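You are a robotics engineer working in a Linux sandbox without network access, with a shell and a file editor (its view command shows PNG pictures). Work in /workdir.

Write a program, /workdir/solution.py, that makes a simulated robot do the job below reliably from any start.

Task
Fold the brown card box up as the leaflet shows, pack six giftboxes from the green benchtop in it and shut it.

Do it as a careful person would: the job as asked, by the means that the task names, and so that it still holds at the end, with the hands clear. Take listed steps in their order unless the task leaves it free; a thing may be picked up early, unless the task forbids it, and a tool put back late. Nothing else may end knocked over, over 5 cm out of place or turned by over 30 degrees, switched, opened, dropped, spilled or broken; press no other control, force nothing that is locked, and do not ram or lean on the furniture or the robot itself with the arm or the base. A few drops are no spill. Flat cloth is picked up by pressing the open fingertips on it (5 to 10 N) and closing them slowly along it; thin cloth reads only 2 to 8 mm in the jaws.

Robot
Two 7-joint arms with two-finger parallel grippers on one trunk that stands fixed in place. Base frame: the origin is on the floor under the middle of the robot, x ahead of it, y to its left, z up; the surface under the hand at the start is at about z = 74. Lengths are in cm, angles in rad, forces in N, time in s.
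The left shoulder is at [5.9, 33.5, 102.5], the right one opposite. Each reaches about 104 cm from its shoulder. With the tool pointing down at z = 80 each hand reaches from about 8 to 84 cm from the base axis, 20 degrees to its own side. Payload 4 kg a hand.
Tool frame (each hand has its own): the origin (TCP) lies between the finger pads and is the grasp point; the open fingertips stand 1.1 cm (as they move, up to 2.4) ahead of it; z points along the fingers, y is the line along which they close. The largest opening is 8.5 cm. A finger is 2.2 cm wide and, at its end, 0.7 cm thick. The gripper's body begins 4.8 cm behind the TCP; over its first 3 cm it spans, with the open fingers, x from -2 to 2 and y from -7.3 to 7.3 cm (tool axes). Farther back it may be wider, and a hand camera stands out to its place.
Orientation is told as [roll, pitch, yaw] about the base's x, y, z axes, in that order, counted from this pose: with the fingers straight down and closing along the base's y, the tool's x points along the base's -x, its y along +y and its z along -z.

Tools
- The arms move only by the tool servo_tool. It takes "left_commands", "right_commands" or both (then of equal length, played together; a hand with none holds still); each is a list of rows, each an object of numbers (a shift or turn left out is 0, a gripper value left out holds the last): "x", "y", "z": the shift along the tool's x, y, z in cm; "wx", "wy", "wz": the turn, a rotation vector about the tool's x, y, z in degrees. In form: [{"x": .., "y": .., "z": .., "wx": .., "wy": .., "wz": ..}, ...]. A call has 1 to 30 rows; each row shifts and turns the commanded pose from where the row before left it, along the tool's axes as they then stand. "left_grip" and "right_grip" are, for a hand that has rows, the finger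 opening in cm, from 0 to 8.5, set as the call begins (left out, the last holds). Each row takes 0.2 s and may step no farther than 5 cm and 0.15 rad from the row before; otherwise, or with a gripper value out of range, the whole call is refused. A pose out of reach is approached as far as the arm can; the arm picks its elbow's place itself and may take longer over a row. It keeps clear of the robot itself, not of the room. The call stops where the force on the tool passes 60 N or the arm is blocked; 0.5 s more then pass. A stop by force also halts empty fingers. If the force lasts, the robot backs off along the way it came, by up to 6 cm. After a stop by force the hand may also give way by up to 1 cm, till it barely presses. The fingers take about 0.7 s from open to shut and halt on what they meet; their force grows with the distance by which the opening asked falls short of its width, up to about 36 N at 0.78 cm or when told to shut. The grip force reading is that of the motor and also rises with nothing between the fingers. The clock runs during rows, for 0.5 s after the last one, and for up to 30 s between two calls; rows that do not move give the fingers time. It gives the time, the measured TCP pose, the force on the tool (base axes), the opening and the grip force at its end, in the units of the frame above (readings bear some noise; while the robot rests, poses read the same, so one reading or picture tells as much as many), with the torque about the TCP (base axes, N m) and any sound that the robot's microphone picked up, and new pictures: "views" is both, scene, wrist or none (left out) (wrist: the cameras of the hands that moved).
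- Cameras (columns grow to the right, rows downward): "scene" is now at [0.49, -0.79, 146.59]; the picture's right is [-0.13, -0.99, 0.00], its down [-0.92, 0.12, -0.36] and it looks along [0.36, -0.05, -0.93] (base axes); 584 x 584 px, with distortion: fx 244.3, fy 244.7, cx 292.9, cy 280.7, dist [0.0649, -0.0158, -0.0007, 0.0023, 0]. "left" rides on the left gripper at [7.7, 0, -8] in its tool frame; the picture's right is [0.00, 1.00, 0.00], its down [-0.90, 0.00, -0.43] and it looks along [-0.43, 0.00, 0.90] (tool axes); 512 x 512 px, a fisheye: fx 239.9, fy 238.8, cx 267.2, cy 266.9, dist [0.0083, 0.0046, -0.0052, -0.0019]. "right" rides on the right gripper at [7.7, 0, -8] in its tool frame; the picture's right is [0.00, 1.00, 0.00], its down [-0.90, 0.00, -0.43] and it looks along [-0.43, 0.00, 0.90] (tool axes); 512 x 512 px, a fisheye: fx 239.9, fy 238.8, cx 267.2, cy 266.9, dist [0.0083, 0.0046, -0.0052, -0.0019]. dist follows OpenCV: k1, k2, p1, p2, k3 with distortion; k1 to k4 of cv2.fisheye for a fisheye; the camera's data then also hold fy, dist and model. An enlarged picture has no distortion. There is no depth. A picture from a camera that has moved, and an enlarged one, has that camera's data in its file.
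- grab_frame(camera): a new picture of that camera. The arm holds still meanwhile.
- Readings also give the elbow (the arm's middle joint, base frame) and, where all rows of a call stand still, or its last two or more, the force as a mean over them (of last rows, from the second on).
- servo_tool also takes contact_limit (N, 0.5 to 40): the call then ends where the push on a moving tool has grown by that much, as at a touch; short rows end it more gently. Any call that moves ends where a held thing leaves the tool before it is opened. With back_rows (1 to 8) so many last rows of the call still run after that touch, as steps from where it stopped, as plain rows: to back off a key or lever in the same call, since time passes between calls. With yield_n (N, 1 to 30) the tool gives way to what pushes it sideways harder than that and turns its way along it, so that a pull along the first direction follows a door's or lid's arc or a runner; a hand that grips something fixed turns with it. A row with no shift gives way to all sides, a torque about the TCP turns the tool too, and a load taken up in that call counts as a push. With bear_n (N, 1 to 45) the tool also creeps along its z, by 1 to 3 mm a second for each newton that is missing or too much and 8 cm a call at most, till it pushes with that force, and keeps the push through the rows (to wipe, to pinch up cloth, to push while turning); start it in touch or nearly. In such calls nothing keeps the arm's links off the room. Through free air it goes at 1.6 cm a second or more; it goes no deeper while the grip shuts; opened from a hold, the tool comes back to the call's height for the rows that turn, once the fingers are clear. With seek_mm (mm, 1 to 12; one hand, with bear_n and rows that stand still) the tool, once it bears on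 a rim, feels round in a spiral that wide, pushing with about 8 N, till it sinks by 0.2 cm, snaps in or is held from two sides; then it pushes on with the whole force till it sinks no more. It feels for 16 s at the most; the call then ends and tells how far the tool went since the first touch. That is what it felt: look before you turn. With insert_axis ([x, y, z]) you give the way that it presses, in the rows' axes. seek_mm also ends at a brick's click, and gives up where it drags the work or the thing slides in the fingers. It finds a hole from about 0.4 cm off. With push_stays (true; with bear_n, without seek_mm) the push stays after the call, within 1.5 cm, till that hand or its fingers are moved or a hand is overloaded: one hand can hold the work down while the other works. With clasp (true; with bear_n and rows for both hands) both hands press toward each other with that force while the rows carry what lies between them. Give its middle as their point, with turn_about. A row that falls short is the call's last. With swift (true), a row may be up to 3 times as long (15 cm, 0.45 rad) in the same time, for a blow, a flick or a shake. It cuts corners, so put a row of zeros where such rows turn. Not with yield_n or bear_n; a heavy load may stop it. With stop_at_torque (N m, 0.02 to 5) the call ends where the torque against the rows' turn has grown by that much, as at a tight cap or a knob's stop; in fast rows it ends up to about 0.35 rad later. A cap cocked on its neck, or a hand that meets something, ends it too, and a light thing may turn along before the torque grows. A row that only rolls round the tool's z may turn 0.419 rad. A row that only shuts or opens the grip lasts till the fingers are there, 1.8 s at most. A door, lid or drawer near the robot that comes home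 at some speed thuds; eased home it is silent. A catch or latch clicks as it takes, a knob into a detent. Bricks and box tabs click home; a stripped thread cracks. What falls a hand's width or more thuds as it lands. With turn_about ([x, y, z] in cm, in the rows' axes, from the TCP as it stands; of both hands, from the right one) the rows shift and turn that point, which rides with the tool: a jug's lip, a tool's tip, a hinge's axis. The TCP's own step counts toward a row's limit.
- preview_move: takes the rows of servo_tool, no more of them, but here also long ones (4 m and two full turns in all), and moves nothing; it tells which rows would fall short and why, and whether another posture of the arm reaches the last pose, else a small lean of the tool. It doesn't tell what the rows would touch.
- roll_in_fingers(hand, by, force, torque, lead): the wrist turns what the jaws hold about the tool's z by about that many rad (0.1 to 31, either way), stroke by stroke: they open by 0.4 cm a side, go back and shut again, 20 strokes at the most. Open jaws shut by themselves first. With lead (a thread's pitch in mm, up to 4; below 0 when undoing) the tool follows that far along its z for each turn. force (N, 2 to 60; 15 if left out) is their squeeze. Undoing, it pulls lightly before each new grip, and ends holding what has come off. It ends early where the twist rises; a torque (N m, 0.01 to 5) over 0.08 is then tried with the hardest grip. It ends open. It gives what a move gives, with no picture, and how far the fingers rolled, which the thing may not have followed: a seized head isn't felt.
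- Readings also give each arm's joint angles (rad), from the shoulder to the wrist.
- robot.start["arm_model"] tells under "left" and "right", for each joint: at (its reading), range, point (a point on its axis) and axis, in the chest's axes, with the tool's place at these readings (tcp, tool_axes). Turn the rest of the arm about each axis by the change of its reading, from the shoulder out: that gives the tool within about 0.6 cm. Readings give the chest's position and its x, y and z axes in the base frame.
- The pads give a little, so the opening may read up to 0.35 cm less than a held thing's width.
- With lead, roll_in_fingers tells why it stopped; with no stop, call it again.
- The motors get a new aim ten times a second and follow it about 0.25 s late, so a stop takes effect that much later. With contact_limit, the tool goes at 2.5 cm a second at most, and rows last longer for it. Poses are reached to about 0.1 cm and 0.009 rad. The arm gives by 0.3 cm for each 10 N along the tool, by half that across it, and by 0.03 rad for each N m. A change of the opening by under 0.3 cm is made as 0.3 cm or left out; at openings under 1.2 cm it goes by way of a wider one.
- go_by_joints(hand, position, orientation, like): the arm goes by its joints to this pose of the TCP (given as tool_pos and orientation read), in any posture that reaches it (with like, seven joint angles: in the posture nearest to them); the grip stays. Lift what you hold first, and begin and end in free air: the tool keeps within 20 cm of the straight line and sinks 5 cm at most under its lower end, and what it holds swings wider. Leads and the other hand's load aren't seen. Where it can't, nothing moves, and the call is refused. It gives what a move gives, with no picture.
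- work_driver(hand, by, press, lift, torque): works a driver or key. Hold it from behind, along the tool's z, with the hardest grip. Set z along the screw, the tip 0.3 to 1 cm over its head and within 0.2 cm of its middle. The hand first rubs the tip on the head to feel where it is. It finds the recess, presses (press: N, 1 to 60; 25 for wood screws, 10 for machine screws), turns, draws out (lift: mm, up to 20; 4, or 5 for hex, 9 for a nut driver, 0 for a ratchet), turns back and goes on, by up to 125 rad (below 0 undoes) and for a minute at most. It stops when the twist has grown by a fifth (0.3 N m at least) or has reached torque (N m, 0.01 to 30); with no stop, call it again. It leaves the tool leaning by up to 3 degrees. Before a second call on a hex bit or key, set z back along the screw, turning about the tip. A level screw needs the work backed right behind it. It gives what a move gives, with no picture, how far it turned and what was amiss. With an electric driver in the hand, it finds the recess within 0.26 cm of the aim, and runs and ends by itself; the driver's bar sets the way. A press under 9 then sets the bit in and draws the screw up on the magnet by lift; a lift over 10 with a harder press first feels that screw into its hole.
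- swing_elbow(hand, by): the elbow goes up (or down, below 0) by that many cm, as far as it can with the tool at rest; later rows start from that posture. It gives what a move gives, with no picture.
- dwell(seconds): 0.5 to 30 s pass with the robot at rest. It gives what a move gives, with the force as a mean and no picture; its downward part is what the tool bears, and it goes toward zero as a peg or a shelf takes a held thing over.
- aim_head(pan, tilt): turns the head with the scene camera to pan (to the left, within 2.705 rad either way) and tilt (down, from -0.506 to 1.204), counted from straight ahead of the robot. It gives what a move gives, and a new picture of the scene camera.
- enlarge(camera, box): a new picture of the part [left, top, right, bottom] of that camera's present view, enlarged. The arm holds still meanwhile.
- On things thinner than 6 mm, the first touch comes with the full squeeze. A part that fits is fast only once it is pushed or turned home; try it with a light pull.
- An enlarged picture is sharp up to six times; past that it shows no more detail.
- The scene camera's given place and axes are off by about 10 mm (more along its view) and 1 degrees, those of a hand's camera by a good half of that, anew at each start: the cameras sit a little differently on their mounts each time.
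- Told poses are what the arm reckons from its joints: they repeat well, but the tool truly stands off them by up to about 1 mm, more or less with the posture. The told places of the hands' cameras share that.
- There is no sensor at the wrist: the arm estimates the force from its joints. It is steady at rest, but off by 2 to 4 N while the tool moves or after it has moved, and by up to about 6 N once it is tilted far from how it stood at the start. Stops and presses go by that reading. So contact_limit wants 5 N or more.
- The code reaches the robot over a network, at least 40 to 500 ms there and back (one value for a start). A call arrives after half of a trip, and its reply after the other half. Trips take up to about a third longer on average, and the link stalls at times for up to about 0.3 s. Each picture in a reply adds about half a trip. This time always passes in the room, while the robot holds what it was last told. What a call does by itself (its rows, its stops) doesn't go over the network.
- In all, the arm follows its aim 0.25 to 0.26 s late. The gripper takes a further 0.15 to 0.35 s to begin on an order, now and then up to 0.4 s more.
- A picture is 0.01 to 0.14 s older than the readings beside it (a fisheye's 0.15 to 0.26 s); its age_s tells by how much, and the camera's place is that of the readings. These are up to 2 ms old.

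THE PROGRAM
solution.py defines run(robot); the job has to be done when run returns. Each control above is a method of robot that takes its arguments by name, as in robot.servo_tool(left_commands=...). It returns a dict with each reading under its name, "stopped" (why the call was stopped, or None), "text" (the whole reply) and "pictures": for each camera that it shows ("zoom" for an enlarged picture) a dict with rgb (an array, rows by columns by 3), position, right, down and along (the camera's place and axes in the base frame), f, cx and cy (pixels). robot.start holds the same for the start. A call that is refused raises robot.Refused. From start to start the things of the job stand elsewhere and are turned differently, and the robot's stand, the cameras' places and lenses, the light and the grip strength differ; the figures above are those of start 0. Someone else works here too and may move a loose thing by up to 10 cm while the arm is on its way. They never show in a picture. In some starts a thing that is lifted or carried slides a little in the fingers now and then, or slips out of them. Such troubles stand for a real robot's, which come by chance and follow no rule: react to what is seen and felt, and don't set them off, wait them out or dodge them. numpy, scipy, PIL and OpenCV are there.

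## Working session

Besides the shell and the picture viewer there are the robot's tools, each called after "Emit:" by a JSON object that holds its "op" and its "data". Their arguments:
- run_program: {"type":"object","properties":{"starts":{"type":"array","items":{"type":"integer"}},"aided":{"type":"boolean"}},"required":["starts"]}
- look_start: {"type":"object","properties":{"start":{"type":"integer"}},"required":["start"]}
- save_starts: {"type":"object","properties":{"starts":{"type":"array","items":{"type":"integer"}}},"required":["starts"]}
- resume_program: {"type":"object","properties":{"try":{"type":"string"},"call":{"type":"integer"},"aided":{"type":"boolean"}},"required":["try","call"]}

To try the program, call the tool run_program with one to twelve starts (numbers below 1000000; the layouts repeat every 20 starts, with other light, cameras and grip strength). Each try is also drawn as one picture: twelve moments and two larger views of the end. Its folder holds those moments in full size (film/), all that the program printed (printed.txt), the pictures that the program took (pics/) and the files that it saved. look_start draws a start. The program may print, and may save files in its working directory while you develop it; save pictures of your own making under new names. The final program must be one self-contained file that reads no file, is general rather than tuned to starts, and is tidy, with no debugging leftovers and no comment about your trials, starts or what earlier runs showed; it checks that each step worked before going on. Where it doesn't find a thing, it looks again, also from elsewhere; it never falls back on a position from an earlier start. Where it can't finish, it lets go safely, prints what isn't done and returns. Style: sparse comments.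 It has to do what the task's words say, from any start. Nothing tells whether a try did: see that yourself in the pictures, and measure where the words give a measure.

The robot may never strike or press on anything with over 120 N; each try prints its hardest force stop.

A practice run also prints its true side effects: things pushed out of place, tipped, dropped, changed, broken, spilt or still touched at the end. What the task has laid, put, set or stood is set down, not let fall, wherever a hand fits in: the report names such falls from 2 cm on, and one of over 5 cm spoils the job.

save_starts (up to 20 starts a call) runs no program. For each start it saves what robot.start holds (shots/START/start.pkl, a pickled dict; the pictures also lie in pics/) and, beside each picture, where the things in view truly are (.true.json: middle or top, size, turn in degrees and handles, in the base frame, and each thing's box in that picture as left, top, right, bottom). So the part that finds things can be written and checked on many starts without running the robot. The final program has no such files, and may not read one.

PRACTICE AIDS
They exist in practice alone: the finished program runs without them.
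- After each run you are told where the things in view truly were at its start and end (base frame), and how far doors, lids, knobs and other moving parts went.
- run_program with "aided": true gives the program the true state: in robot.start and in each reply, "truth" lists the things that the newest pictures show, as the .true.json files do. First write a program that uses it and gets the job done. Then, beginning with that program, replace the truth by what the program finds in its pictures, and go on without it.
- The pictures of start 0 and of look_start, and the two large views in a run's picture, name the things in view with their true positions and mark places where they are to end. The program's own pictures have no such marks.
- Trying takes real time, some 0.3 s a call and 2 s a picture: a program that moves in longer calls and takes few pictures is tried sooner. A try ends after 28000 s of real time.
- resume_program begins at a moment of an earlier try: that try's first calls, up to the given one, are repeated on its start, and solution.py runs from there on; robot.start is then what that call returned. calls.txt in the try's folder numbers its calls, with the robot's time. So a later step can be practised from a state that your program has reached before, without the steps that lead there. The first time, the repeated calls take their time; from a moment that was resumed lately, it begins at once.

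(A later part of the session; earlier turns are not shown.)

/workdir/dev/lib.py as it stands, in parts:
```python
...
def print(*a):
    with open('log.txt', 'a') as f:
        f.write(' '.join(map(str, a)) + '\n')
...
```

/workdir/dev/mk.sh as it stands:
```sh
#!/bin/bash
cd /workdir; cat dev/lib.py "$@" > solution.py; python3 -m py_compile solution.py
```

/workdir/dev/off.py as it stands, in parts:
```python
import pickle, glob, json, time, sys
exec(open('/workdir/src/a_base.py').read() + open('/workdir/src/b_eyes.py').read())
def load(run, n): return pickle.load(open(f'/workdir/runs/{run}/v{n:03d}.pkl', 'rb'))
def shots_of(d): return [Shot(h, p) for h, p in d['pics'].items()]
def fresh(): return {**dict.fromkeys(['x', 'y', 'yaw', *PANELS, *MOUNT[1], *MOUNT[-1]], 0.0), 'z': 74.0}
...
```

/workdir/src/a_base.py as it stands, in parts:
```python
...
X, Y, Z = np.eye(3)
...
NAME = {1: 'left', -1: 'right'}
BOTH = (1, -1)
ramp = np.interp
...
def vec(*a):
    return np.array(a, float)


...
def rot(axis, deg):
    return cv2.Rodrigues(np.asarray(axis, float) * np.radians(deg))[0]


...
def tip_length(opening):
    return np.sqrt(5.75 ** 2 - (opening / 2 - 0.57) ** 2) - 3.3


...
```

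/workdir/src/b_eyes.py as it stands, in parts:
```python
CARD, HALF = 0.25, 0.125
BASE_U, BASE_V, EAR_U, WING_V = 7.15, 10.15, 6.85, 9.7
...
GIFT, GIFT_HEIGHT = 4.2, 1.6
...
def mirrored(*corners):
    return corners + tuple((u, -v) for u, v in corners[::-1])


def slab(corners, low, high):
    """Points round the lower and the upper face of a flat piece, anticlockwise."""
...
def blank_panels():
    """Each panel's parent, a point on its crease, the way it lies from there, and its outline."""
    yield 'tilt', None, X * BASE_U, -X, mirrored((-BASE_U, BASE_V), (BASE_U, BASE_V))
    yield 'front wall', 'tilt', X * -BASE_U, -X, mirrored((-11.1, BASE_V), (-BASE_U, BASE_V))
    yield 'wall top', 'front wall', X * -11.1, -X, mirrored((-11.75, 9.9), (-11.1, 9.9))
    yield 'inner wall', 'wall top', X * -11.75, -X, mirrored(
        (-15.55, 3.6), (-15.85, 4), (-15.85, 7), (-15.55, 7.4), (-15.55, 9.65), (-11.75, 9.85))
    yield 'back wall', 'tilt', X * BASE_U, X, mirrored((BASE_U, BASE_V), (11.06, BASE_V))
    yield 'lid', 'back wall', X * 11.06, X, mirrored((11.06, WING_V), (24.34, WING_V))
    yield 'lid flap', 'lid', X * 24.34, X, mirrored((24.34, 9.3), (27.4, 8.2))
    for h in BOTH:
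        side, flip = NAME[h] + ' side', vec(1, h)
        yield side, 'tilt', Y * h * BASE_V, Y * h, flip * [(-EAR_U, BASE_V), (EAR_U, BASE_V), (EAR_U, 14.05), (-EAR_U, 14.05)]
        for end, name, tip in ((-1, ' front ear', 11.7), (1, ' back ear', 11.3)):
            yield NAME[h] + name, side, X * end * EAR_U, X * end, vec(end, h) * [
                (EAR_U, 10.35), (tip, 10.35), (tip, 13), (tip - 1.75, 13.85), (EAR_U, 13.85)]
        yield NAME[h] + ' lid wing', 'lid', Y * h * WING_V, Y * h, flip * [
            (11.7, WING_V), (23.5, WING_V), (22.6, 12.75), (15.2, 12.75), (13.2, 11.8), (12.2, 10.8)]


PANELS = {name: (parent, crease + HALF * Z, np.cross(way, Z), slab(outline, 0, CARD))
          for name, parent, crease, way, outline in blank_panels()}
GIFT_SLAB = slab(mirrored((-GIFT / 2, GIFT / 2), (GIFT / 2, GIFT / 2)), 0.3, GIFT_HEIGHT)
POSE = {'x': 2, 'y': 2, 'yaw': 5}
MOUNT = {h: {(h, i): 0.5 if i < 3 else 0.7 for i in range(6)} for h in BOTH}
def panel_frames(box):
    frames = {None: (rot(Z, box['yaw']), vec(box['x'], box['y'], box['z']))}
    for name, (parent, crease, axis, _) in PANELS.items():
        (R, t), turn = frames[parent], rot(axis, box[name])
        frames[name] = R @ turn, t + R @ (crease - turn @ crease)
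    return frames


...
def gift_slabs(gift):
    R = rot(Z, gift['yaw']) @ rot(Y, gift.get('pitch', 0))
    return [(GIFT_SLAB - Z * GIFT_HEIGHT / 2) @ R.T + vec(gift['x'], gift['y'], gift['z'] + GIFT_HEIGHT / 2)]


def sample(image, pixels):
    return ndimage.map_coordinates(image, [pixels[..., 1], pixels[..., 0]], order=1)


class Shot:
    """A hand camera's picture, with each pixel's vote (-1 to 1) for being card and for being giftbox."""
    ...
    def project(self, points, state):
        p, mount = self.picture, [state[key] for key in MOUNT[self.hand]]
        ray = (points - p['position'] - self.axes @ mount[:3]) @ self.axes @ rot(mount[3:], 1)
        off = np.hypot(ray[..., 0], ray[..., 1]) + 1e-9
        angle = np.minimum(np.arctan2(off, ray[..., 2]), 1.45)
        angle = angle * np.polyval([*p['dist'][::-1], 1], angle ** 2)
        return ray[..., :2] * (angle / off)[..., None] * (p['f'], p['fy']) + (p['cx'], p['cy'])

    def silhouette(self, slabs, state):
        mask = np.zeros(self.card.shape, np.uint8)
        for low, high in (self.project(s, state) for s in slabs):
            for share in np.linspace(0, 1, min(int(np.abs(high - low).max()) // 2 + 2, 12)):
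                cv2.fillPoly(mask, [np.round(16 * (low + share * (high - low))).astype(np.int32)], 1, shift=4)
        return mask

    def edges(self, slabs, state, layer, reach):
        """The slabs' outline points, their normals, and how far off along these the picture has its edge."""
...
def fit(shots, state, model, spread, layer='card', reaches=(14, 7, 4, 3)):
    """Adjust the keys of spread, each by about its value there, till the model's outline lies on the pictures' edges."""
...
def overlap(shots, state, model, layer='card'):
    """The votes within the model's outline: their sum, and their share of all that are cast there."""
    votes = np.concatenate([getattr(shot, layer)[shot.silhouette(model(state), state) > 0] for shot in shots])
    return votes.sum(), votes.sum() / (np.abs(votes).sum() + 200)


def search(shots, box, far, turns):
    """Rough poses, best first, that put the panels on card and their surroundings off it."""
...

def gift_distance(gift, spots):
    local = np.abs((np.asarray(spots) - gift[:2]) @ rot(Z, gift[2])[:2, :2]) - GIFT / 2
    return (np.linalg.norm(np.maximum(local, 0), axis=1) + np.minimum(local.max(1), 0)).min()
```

```bash
cd /workdir; python3 - <<'EOF'
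p='/workdir/src/b_eyes.py'; s=open(p).read()
s=s.replace("(-15.55, 3.6), (-15.85, 4), (-15.85, 7), (-15.55, 7.4), (-15.55, 9.65), (-11.75, 9.85))","(-15.55, 3.7), (-15.85, 4.1), (-15.85, 7), (-15.55, 7.4), (-15.55, 9.57), (-11.75, 9.85))")
s=s.replace("mirrored((24.34, 9.3), (27.4, 8.2))","mirrored((24.34, 9.25), (27.4, 8.03))")
s=s.replace("(-1, ' front ear', 11.7), (1, ' back ear', 11.3)","(-1, ' front ear', 11.9), (1, ' back ear', 11.42)")
s=s.replace("(EAR_U, 10.35), (tip, 10.35), (tip, 13), (tip - 1.75, 13.85), (EAR_U, 13.85)]","(EAR_U, 10.45), (tip, 10.45), (tip, 12.9), (tip - 1.9, 13.85), (EAR_U, 13.85)]")
s=s.replace("(11.7, WING_V), (23.5, WING_V), (22.6, 12.75), (15.2, 12.75), (13.2, 11.8), (12.2, 10.8)]","(11.55, WING_V), (23.5, WING_V), (22.6, 12.8), (15.1, 12.8), (13.15, 11.85), (12.05, 10.85)]")
s=s.replace('''def gift_distance(''','''def settle(shots, box, free):
    """The box that best explains the pictures, near a guess; the angles named in free may be far from it."""
    box = fit(shots, box, box_slabs, POSE, reaches=(14, 7))
    for name in free:
        guess = box[name]
        box[name] = max(np.r_[guess, 0:151:6], key=lambda angle: (
            overlap(shots, {**box, name: angle}, box_slabs)[0] - 2 * abs(angle - guess)))
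    loose = {name: 2 for name in PANELS if box[name] and name not in free}
    fitted = fit(shots, box, box_slabs, {**POSE, **loose, **dict.fromkeys(free, 10)}, reaches=(10, 5, 3))
    return {**fitted, **{name: box[name] for name in loose}}


def locate(shots, box, free, far=12, turns=range(-30, 31, 5)):
    found = [settle(shots, guess, free) for guess in [box] + search(shots, box, far, turns)]
    scores = vec(*[overlap(shots, guess, box_slabs)[0] for guess in found])
    return found[np.flatnonzero(scores >= scores.max() - 30)[0]]


def gift_distance(''')
open(p,'w').write(s)
EOF
cd dev; cat > t3.py <<'EOF'
from off import *
run = sys.argv[1]; cal = sys.argv[2] if len(sys.argv) > 2 else run
ds = [load(cal, n) for n in (3, 6, 9)]; st = fresh(); st.update({k: ds[0]['true'][k] for k in ('x', 'y', 'yaw')})
st = fit([s for d in ds for s in shots_of(d)], st, box_slabs, {**POSE, **MOUNT[1], **MOUNT[-1]})
rng = np.random.default_rng(0); ims = []; ng = 0
for f in sorted(glob.glob(f'/workdir/runs/{run}/v*.pkl')):
    d = pickle.load(open(f, 'rb'))
    if d['tag'] == 'survey': continue
    if d['tag'] == 'gifts' and (len(d['pics']) == 2 or np.hypot(*(list(d['tools'].values())[0 if 1 in d['pics'] else 1][0][:2] - (d['true']['x'], d['true']['y']))) > 9): continue
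    free = [] if d['tag'] == 'gifts' else [n for n in d['tag'] if 'ear' not in n]
    box = {**st, **d['box']}
    if d['tag'] and 'tilt' in d['tag']: box['back wall'] = box['tilt']
    box['x'] += rng.uniform(-6, 6); box['y'] += rng.uniform(-6, 6); box['yaw'] += rng.uniform(-15, 15)
    sh = shots_of(d); t0 = time.time(); b = locate(sh, box, free); T = d['true']
    print(f[-7:-4], len(sh), f"{time.time()-t0:.1f}s", np.round([b[k] - T[k] for k in ('x', 'y', 'yaw')], 2), f'{overlap(sh, b, box_slabs)[1]:.2f}', ' '.join(f"{n}:{b[n]:.0f}({d['seen'].get(n, np.nan):.0f})" for n in free))
EOF
python3 t3.py 041_start17
```

```text
016 1 0.4s [ 0.18  0.18 -0.19] 0.96 
027 1 0.6s [ 0.15  0.12 -0.26] 0.96 left side:87(nan)
035 1 0.4s [ 0.03  0.14 -0.16] 0.94 
046 1 0.5s [-0.05  0.02 -0.18] 0.94 right side:81(88)
056 1 0.5s [ 0.19 -0.01 -0.25] 0.94 right side:89(83)
064 1 0.4s [ 0.11  0.11 -0.18] 0.95 
074 1 0.5s [ 0.12  0.11 -0.2 ] 0.96 left side:89(nan)
078 2 0.7s [ 0.1   0.12 -0.14] 0.96 
088 2 1.1s [ 0.03  0.09 -0.31] 0.94 front wall:37(nan)
095 1 0.6s [-0.04  0.06 -0.26] 0.92 front wall:38(38)
117 2 1.2s [-0.    0.06 -0.2 ] 0.94 front wall:88(nan)
127 2 1.2s [-0.04  0.16 -0.14] 0.99 tilt:43(43)
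134 1 0.5s [-0.13  0.16 -0.35] 0.96 
145 1 0.7s [-0.14  0.13 -0.35] 0.97 left lid wing:91(95)
153 1 0.5s [-0.15  0.2  -0.2 ] 0.95 
164 1 0.6s [-0.21  0.03 -0.23] 0.96 right lid wing:91(93)
168 2 1.0s [-0.07  0.   -0.25] 0.97 tilt:41(43)
176 2 0.9s [-0.06 -0.09 -0.  ] 0.95 back wall:40(nan)
186 2 1.2s [-0.04  0.01  0.17] 0.95 back wall:36(nan) lid flap:47(49)
189 2 0.7s [-0.04 -0.03  0.11] 0.91 
199 1 0.4s [ 0.11  0.22 -0.1 ] 0.85 
205 2 0.6s [-0.03 -0.04  0.12] 0.91 
215 1 0.4s [-0.09 -0.03  0.03] 0.85 
221 2 0.6s [-0.01 -0.05  0.1 ] 0.91 
231 1 0.4s [ 0.01  0.06 -0.19] 0.60 
237 2 0.6s [-0.02 -0.05  0.12] 0.90 
247 1 0.4s [-0.28  0.05 -0.26] 0.51 
253 2 0.6s [-0.02 -0.05  0.13] 0.90 
263 1 0.4s [-0.14  0.05  0.33] 0.87 
```

```bash
cd /workdir; python3 - <<'EOF'
p='/workdir/src/b_eyes.py'; s=open(p).read()
s=s.replace('''def gift_distance(''','''def ear_angle(shots, box, h, end):
    """Inside the box an ear has no outline against the bench, but its cut edge shows as a dark line."""
    name = NAME[h] + (' back ear' if end > 0 else ' front ear')
    tip = np.abs(PANELS[name][3][0, :, 0]).max()
    u = np.linspace(EAR_U + 0.8, tip - 0.2, 30)
    edge = np.c_[end * u, h * ramp(u, [tip - 1.9, tip], [13.85, 12.9]), np.full(30, HALF)]
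    dark = [cv2.morphologyEx(shot.light[..., 0], cv2.MORPH_BLACKHAT, np.ones((9, 9))) for shot in shots]

    def darkness(angle):
        R, t = panel_frames({**box, name: angle})[name]
        return sum(np.sqrt(sample(image, shot.project(edge @ R.T + t, box))).mean() for shot, image in zip(shots, dark))

    return max(range(-40, 151, 2), key=darkness)


def gift_distance(''')
open(p,'w').write(s)
EOF
cd dev; cat > t4.py <<'EOF'
from off import *
for run in ['041_start1', '041_start3', '041_start13', '041_start17', '038_start0', '035_start0']:
    ds = [load(run, n) for n in (3, 6, 9)]; st = fresh(); st.update({k: ds[0]['true'][k] for k in ('x', 'y', 'yaw')})
    st = fit([s for d in ds for s in shots_of(d)], st, box_slabs, {**POSE, **MOUNT[1], **MOUNT[-1]})
    o = run
    for n in (46, 56, 74, 78):
        d = load(run, n); sh = shots_of(d); T = d['true']
        b = locate(sh, {**st, **d['box']}, ['left side', 'right side'] if n == 78 else [])
        hs = {46: [-1], 56: [-1], 74: [1], 78: [1, -1]}[n]
        o += ' |' + ' '.join(f"{ear_angle(sh, b, h, e)}({T.get(NAME[h] + nm, np.nan):.0f})" for h in hs for e, nm in ((1, ' back ear'), (-1, ' front ear')))
    print(o, f"sides {b['left side']:.0f}({T['left side']:.0f}) {b['right side']:.0f}({T['right side']:.0f})")
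EOF
python3 t4.py
```

```text
041_start1 |-26(-20) -22(-0) |90(89) 86(90) |90(89) 110(89) |90(89) 110(89) 90(89) 110(90) sides 84(84) 85(83)
041_start3 |-26(-20) -22(0) |92(89) 86(0) |88(87) 86(90) |88(87) 112(90) 90(89) 112(88) sides 80(80) 83(83)
041_start13 |-24(-20) -22(-0) |92(88) 110(-0) |88(89) 86(90) |88(89) 112(90) 90(88) 112(89) sides 85(84) 83(84)
041_start17 |-22(-17) -22(-0) |90(89) 86(-0) |90(89) 86(90) |90(89) 110(90) 90(89) 112(90) sides 82(83) 85(83)
038_start0 |-10(-1) -10(0) |90(89) 86(0) |90(89) 86(88) |90(89) 108(88) 88(89) 112(89) sides 78(78) 80(78)
035_start0 |-32(0) 72(-0) |-32(0) -4(-0) |88(89) 88(89) |86(89) 104(89) -40(0) -38(-0) sides 77(78) 4(5)
```

```bash
cd /workdir; python3 - <<'EOF'
p='/workdir/src/b_eyes.py'; s=open(p).read()
s=s.replace('''
    def darkness(angle):''','''    R, t = panel_frames(box)['tilt']
    slot = slab([(-6.8, 3.5 * h), (-6.8, 7.7 * h), (-6, 7.7 * h), (-6, 3.5 * h)], 0, CARD) @ R.T + t
    dark = [image * (1 - shot.silhouette([slot], box)) for shot, image in zip(shots, dark)]

    def darkness(angle):''')
s=s.replace('''def gift_distance(''','''def fit_gift(shots, box, gift, others=(), **spread):
    """A giftbox's pose near a guess, and how well (0 to 1) the pictures bear it out."""
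    beside = [s for other in others for s in gift_slabs(other)]
    state = fit(shots, {**box, **gift}, lambda g: gift_slabs(g) + beside, {'x': 1, 'y': 1, 'yaw': 10, **spread}, 'red',
                (8, 4, 3))
    filled = overlap(shots, state, gift_slabs, 'red')[1]
    offsets = np.concatenate([shot.edges(gift_slabs(state), state, 'red', 4)[2] for shot in shots])
    return {key: state[key] for key in gift}, filled, (np.abs(offsets) < 1.5).sum() / len(shots) / GIFT_SLAB.shape[1]


def spot_gifts(shots, box, cell=0.3, far=42):
    """The giftboxes that lie flat round the box and in it."""
    steps = np.arange(-far, far, cell)
    grid = np.stack(np.meshgrid(steps + box['x'], steps + box['y'], box['z'] + GIFT_HEIGHT, indexing='ij'), -1)[:, :, 0]
    votes, weights = 0, 1e-12
    for shot in shots:
        red = sample(shot.red, shot.project(grid, box))
        weight = np.abs(red) / np.linalg.norm(grid - shot.picture['position'], axis=2) ** 4
        votes, weights = votes + red * weight, weights + weight
    votes = np.maximum(votes / weights, 0).astype(np.float32)
    patch = np.stack(np.meshgrid(*[np.arange(-12, 13) * cell] * 2, indexing='ij'), -1)
    scores = []
    for yaw in range(0, 90, 10):
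        out = np.abs(patch @ rot(Z, yaw)[:2, :2]).max(2) - GIFT / 2
        inside, ring = out < 0, (out > 0) & (out < 0.7)
        scores.append(cv2.filter2D(votes, -1, inside / inside.sum() - 0.5 * ring / ring.sum()))
    yaws, scores, guesses = 10.0 * np.argmax(scores, 0), np.max(scores, 0), []
    while scores.max() > 0.35 and len(guesses) < 14:
        at = np.unravel_index(scores.argmax(), scores.shape)
        packed = in_tray(box, grid[at])
        guesses.append({'x': grid[at][0], 'y': grid[at][1], 'z': box['z'] + CARD * packed, 'yaw': yaws[at]})
        scores[np.linalg.norm(grid - grid[at], axis=2) < 3.8] = 0
    gifts = []
    for guess in guesses:
        shot = min(shots, key=lambda s: np.linalg.norm(s.picture['position'][:2] - (guess['x'], guess['y'])))
        gifts.append(fit_gift([shot], box, guess, [g for g in guesses if g is not guess]))
    return gifts


def in_tray(box, point):
    u, v = (vec(point[0] - box['x'], point[1] - box['y'], 0) @ rot(Z, box['yaw']))[:2]
    return abs(u) < BASE_U and abs(v) < BASE_V


def gift_distance(''')
open(p,'w').write(s)
EOF
cd dev; python3 t4.py | cut -c1-100; cat > t5.py <<'EOF'
from off import *
for run, cal, ns in [('041_start17', 0, (3, 193, 205, 253)), ('041_start3', 0, (3, 191, 223)), ('036_start2', 0, (3,)), ('040_start0', '038_start0', (217, 313))]:
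    ds = [load(cal or run, n) for n in (3, 6, 9)]; st = fresh(); st.update({k: ds[0]['true'][k] for k in ('x', 'y', 'yaw')})
    st = fit([s for d in ds for s in shots_of(d)], st, box_slabs, {**POSE, **MOUNT[1], **MOUNT[-1]})
    for n in ns:
        try: d = load(run, n)
        except OSError: continue
        sh = shots_of(d); b = {**st, **d['true']}; t0 = time.time(); gs = spot_gifts(sh, b)
        T = {tuple(g['centre'][:2]): g['yaw'] for g in d['gifts']}; o = []
        for g, filled, rim in gs:
            p = min(T, key=lambda p: np.hypot(p[0] - g['x'], p[1] - g['y'])); e = np.hypot(p[0] - g['x'], p[1] - g['y'])
            o.append((f"{e:.2f},{(g['yaw'] - T[p] + 45) % 90 - 45:+.0f}" if e < 2 else f"X({g['x']:.0f},{g['y']:.0f})") + f" {filled:.2f}/{rim:.2f}")
        print(run, n, len(T), f'{time.time()-t0:.1f}s', ' | '.join(o))
EOF
python3 t5.py
```

```text
041_start1 |-26(-20) -22(-0) |90(89) 86(90) |90(89) 86(89) |90(89) 110(89) 90(89) 110(90) sides 84(8
041_start3 |-26(-20) -22(0) |92(89) 86(0) |88(87) 86(90) |88(87) 110(90) 90(89) 110(88) sides 80(80)
041_start13 |-24(-20) -22(-0) |92(88) 84(-0) |88(89) 86(90) |88(89) 110(90) 90(88) 112(89) sides 85(
041_start17 |-22(-17) -22(-0) |90(89) 86(-0) |90(89) 86(90) |90(89) 110(90) 90(89) 112(90) sides 82(
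038_start0 |-10(-1) -10(0) |90(89) 86(0) |90(89) 86(88) |90(89) 108(88) 88(89) 110(89) sides 78(78) 
035_start0 |-32(0) 72(-0) |-32(0) -4(-0) |88(89) 88(89) |86(89) 104(89) -40(0) -38(-0) sides 77(78) 
041_start17 3 6 0.1s 0.25,+0 0.71/0.72 | 0.18,+0 0.69/0.75 | 0.12,-1 0.77/1.00 | 0.04,+0 0.66/0.78 | 0.34,+1 0.79/0.72 | 0.16,-0 0.71/1.00
041_start17 193 6 0.1s 0.23,-0 0.79/0.78 | 0.21,-0 0.78/0.94
041_start17 205 6 0.1s 0.09,-0 0.75/1.00 | 0.06,+0 0.67/0.69 | 0.12,-1 0.76/1.00 | 0.26,+1 0.66/0.72
041_start17 253 6 0.1s 0.05,-0 0.69/0.72 | 0.16,+2 0.70/0.66 | 0.15,+1 0.69/0.66 | 0.06,+0 0.70/0.62 | 0.12,+9 0.17/0.38
041_start3 3 6 0.1s 0.31,+0 0.72/1.00 | 0.35,+0 0.71/1.00 | 0.18,+0 0.74/0.94 | 0.13,-1 0.75/1.00 | 0.26,+0 0.81/1.00 | 0.28,+2 0.60/0.41
041_start3 191 6 0.1s 0.27,+1 0.67/1.00 | 0.31,+1 0.69/0.75 | 0.24,-0 0.77/1.00 | 0.29,+0 0.62/0.75 | 0.20,+0 0.80/1.00 | 0.23,+2 0.34/0.50
041_start3 223 6 0.1s 0.29,+1 0.67/0.97 | 0.32,+1 0.69/0.78 | 0.13,+2 0.67/0.75 | 0.41,-0 0.70/0.72 | 0.30,+0 0.58/0.66 | 0.24,+1 0.47/0.59
036_start2 3 6 0.1s 0.04,+1 0.71/1.00 | 0.14,+2 0.72/0.97 | 0.16,+0 0.65/1.00 | 0.14,+1 0.77/0.97 | 0.12,+0 0.80/1.00 | 0.12,+0 0.79/1.00
040_start0 217 6 0.1s 0.12,+1 0.69/1.00 | 0.18,+0 0.72/1.00 | 0.14,+0 0.78/1.00 | 0.22,+1 0.66/0.94 | 0.07,+1 0.71/0.94 | 0.16,-0 0.78/1.00
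040_start0 313 6 0.1s 0.20,+0 0.70/0.72 | 0.04,-0 0.72/1.00 | 0.05,-0 0.70/1.00 | 0.49,+0 0.66/0.69 | 0.37,+1 0.71/0.94 | 0.39,+0 0.69/0.81
```

```bash
cd /workdir; cd dev; cat > t6.py <<'EOF'
from off import *
o = []
for k in range(20):
    s = pickle.load(open(f'/workdir/shots/{k}/start.pkl', 'rb'))
    T = [t for f in glob.glob(f'/workdir/shots/{k}/pics/*.true.json') for t in (lambda j: j if isinstance(j, list) else j['things'])(json.load(open(f)))]
    b = [t for t in T if t['name'] == 'brown card box'][0]
    sh = [Shot(h, s['pictures'][NAME[h]]) for h in BOTH]; t0 = time.time()
    f = locate(sh, {**fresh(), 'x': 46}, (), 27, range(-48, 49, 6))
    o.append(f"{k}: {f['x']-b['centre'][0]:+.1f} {f['y']-b['centre'][1]:+.1f} {f['yaw']-b['yaw']-90:+.0f} {overlap(sh, f, box_slabs)[1]:.2f}")
print(' | '.join(o), time.time() - t0)
# gripper outline
d = load('040_start0', 221); s = shots_of(d)[0]; p, R = d['tools'][1]; st = fresh()
ds = [load('038_start0', n) for n in (3, 6, 9)]; st.update({k: ds[0]['true'][k] for k in ('x', 'y', 'yaw')})
st = fit([x for e in ds for x in shots_of(e)], st, box_slabs, {**POSE, **MOUNT[1], **MOUNT[-1]})
y = np.arange(-9, 9, 0.05)
for back in (0.3, 0.6, 1, 2, 3, 4, 5, 6, 7, 8):
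    row = []
    for x in (1.1, 1.9):
        P = p + np.c_[np.full(len(y), x), y, np.full(len(y), tip_length(5.3) - back)] @ R.T
        px = s.project(P, st); dark = (sample(s.picture['rgb'].max(2).astype(float), px) < 60) & (np.hypot(*(px - 267).T) < 265)
        row.append((round(y[dark].min(), 2), round(y[dark].max(), 2)) if dark.any() else None)
    print(back, [tuple(map(float, r)) if r else None for r in row])
EOF
python3 t6.py
```

```text
0: -0.0 -0.7 -0 0.89 | 1: +0.4 +0.2 -0 0.94 | 2: -0.1 -0.9 -0 0.95 | 3: -1.2 -0.1 -0 0.93 | 4: -0.1 -0.7 -1 0.96 | 5: -0.7 -0.2 +0 0.98 | 6: -0.3 -0.5 -0 0.95 | 7: -0.4 -0.4 -0 0.95 | 8: +0.2 -0.1 +0 0.95 | 9: -0.2 +0.1 -0 0.91 | 10: -0.9 +0.9 +0 0.94 | 11: -0.7 -0.6 +0 0.91 | 12: +0.1 -0.9 -0 0.93 | 13: -0.2 +0.1 +1 0.96 | 14: +0.2 +0.2 +0 0.95 | 15: +0.6 -0.8 -0 0.94 | 16: +0.1 -0.5 +1 0.96 | 17: +0.2 -0.4 -0 0.93 | 18: +0.1 -0.5 +0 0.96 | 19: -0.9 -0.9 +1 0.93 1.8107147216796875
0.3 [(-7.55, 1.7), (-7.7, 1.85)]
0.6 [(-7.25, 2.65), (-7.3, 1.8)]
1 [(-7.05, 2.65), (-7.15, 1.7)]
2 [(-8.05, 3.6), (-6.15, 2.3)]
3 [(-5.45, 3.8), (-7.05, 3.15)]
4 [(-6.0, 3.7), (-6.0, 3.2)]
5 [(-5.65, 5.7), (-4.0, 3.4)]
6 [(-5.85, 5.9), (-5.0, 5.05)]
7 [(-6.05, 6.1), (-5.2, 8.9)]
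8 [(-6.25, 6.3), (-5.4, 5.45)]
```

```bash
cd /workdir && ls src dev && cat src/mk.sh && wc -l src/*.py
```

```text
dev:
arm.py
b_eyes_stub.py
col.py
e1.py
e2.py
e3.py
e4.py
e5.py
fitk.py
last.sh
lib.py
logs.sh
mk.sh
off.py
r1.py
reach.py
rect.py
sheet.py
st1.py
st2.py
st2b.py
st3.py
st4.py
st5.py
t1.py
t2.py
t3.py
t4.py
t5.py
t6.py
vs.py
x.py

src:
a_base.py
b_eyes.py
c_job.py
dbg.py
mk.sh
res.py
x_lift.py
x_res.py
#!/bin/bash
cd /workdir/src; cat a_base.py b_eyes.py c_job.py "$@" > ../solution.py; python3 -m py_compile ../solution.py
  185 src/a_base.py
  262 src/b_eyes.py
  439 src/c_job.py
  102 src/dbg.py
    7 src/res.py
   17 src/x_lift.py
    3 src/x_res.py
 1015 total
```

```bash
cd /workdir && cat src/a_base.py
```

```text
"""Fold a roll-end mailer box, pack six giftboxes in it and shut it.

Poses are fingertip poses in the box's frame: u toward the lid, v to the left, z up from the bench (cm, degrees).
A hand, and the side of the box next to it, is named by its sign: +1 left, -1 right.
"""
import cv2
import numpy as np
from scipy import ndimage
from scipy.spatial.transform import Rotation

X, Y, Z = np.eye(3)
DOWN = np.diag([-1.0, 1.0, -1.0])
NAME = {1: 'left', -1: 'right'}
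BOTH = (1, -1)
ramp = np.interp


class Blocked(Exception):
    """A move was stopped or fell short."""


class GiveUp(Exception):
    """A step could not be done."""


def vec(*a):
    return np.array(a, float)


def cs(deg):
    return np.cos(np.radians(deg)), np.sin(np.radians(deg))


def rot(axis, deg):
    return cv2.Rodrigues(np.asarray(axis, float) * np.radians(deg))[0]


def rotvec(R):
    return Rotation.from_matrix(R).as_rotvec()


def aim(fwd=0, side=0, yaw=0):
    """Tool pointing down, its body leaning toward the robot by fwd and to the left by side."""
    return rot(X, -side) @ rot(Y, -fwd) @ rot(Z, yaw) @ DOWN


def tip_length(opening):
    return np.sqrt(5.75 ** 2 - (opening / 2 - 0.57) ** 2) - 3.3


def stand_off(normal, R):
    """How far the shut fingertips, with the ledge behind them, reach toward a face with this normal."""
    x, y, z = normal @ R
    return 1.1 * abs(x) + max(0.6 * abs(y), 1.3 * abs(y) + 0.7 * z)


class Arms:
    """Turns fingertip paths in the box's frame into servo rows."""

    def __init__(self, robot):
        self.robot, self.reply = robot, robot.start
        self.command = {h: self.tool(h) for h in BOTH}
        self.grip = {h: float(np.clip(self.width(h), 0, 8.5)) for h in BOTH}
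        self.shoulder = {h: vec(*robot.start['chest position']) + robot.start['arm_model'][NAME[h]]['point'][1]
                         for h in BOTH}
        self.origin, self.axes = vec(0, 0, 74), np.eye(3)
        self.heard, self.carrying = '', False

    def tool(self, h):
        turn = Rotation.from_euler('xyz', self.reply[NAME[h] + '_orientation']).as_matrix()
        return vec(*self.reply[NAME[h] + '_tool_pos']), turn @ DOWN

    def width(self, h):
        return self.reply[NAME[h] + '_width']

    def force(self, h):
        return vec(*self.reply[NAME[h] + '_force']) @ self.axes

    def to_base(self, tip, R, opening=0):
        R = self.axes @ R
        return self.origin + self.axes @ np.asarray(tip, float) - R[:, 2] * tip_length(opening), R

    def from_base(self, p, R, opening=0):
        return (p + R[:, 2] * tip_length(opening) - self.origin) @ self.axes, self.axes.T @ R

    def pose(self, h, commanded=False):
        return self.from_base(*(self.command[h] if commanded else self.tool(h)), self.grip[h])

    def margin(self, h, tip, R):
        """Room, in cm, that a pose leaves to the arm's reach, its wrist's bend and the mast."""
        p, R = self.to_base(tip, R)
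        wrist = p - 31 * R[:, 2] - self.shoulder[h]
        far = np.linalg.norm(wrist)
        out = wrist / far
        up = Z - out * out[2]
        up /= np.linalg.norm(up)
        along = np.clip((42.1 ** 2 - 31.4 ** 2 + far ** 2) / (2 * far), -42, 42)
        elbows = [along * out + np.sqrt(42.1 ** 2 - along ** 2) * rot(out, a) @ up for a in (-28, 0, 28)]
        bend = min(np.arccos(np.clip((wrist - e) @ R[:, 2] / 31.4, -1, 1)) for e in elbows)
        mast = min(np.hypot(*(p - 31 * R[:, 2])[:2]), np.hypot(*(p - 15 * R[:, 2])[:2]) - 3)
        return min(far - 24.3, 72.5 - far, (2.04 - bend) * 25, mast - 10)

    def choose(self, options, paths):
        """The first option whose paths leave enough room, else the one that leaves most."""
        rooms = []
        for option in options:
            rooms.append(min(self.margin(h, *pose) for h, path in paths(*option).items() for pose in path))
            if rooms[-1] > 4:
                break
        return options[int(np.argmax(rooms))]

    def rows(self, h, path, step):
        poses, (p, R) = [], self.command[h]
        for tip, turn in path:
            q, Q = self.to_base(tip, turn, self.grip[h])
            w = rotvec(R.T @ Q)
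            n = int(np.ceil(max(np.linalg.norm(q - p) / step, np.linalg.norm(w) / 0.14, 0.5)))
            poses += [(p + (q - p) * k / n, R @ rot(w, np.degrees(k / n))) for k in range(1, n + 1)]
            p, R = q, Q
        return poses

    def play(self, paths, grip=None, step=4.0, **limits):
        if grip is not None:
            self.grip.update({h: float(grip) for h in paths})
        poses = {h: self.rows(h, path, step) for h, path in paths.items()}
        count, first = max(map(len, poses.values())), 0
        poses = {h: p + p[-1:] * (count - len(p)) for h, p in poses.items()}
        while first < count:
            call = dict(limits)
            for h in poses:
                rows = call[NAME[h] + '_commands'] = []
                for q, Q in poses[h][first:first + 30]:
                    p, R = self.command[h]
                    change = np.r_[(q - p) @ R, np.degrees(rotvec(R.T @ Q))]
                    rows.append(dict(zip(('x', 'y', 'z', 'wx', 'wy', 'wz'), change.tolist())))
                    self.command[h] = q, Q
                if grip is not None and first == 0:
                    call[NAME[h] + '_grip'] = float(grip)
            self.reply = self.robot.servo_tool(**call)
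            self.heard += str(self.reply.get('heard', ''))
            if 'left the tool' in (self.reply['stopped'] or '') and not self.carrying:
                # Card sliding out from between the fingers is no reason to stop, nor to ease the other hand's press.
                gaps = sum(np.linalg.norm([q - self.tool(h)[0] for q, _ in poses[h][first:first + 30]], axis=1)
                           for h in poses)
                rest = {h: [self.from_base(*pose, self.grip[h]) for pose in poses[h][first + int(gaps.argmin()):]]
                        if h in poses else [self.pose(h, True)] for h in BOTH}
                self.command = {h: self.tool(h) for h in BOTH}
                return self.play(rest, None, step, **limits)
            self.check(poses)
            first += 30

    def check(self, hands):
        def short(h):
            give = 0.8 + 0.1 * np.linalg.norm(self.force(h))
            return np.linalg.norm(self.command[h][0] - self.tool(h)[0]) > give

        if self.reply['stopped'] or any(map(short, hands)):
            self.command.update({h: self.tool(h) for h in (BOTH if self.reply['stopped'] else hands)})
            raise Blocked(self.reply['stopped'] or 'a hand fell short')

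    def move(self, h, path, grip=None, step=4.0, **limits):
        self.play({h: path}, grip, step, **limits)

    def wait(self, seconds):
        self.reply = self.robot.dwell(seconds=seconds)

    def lifted(self, h, z):
        tip, R = self.pose(h, True)
        return vec(tip[0], tip[1], max(z, tip[2])), R

    def press(self, h, spot, R, newtons, sideways=0.04):
        """Set the shut fingertips on a spot and press, without dragging it."""
        tip = vec(*spot) + Z * stand_off(Z, R)
        self.move(h, [(tip + 4 * Z, R)] + [(tip + 0.7 * Z, R)] * 2, grip=0, step=2.5)
        zero = self.force(h)
        tip = tip - 0.55 * Z
        for last in (False, False, True):
            self.move(h, [(tip, R)] * 2, step=0.3)
            felt = self.force(h) - zero
            if not last:
                gain = sideways * np.clip(newtons / max(felt[2], 5), 1, 2.5)
                tip = tip + vec(gain * felt[0], gain * felt[1], -0.036 * (newtons - felt[2]))
        if felt[2] < 0.5 * newtons:
            raise Blocked('found nothing to press on')
        return self.pose(h)[0][2] - stand_off(Z, R)
```

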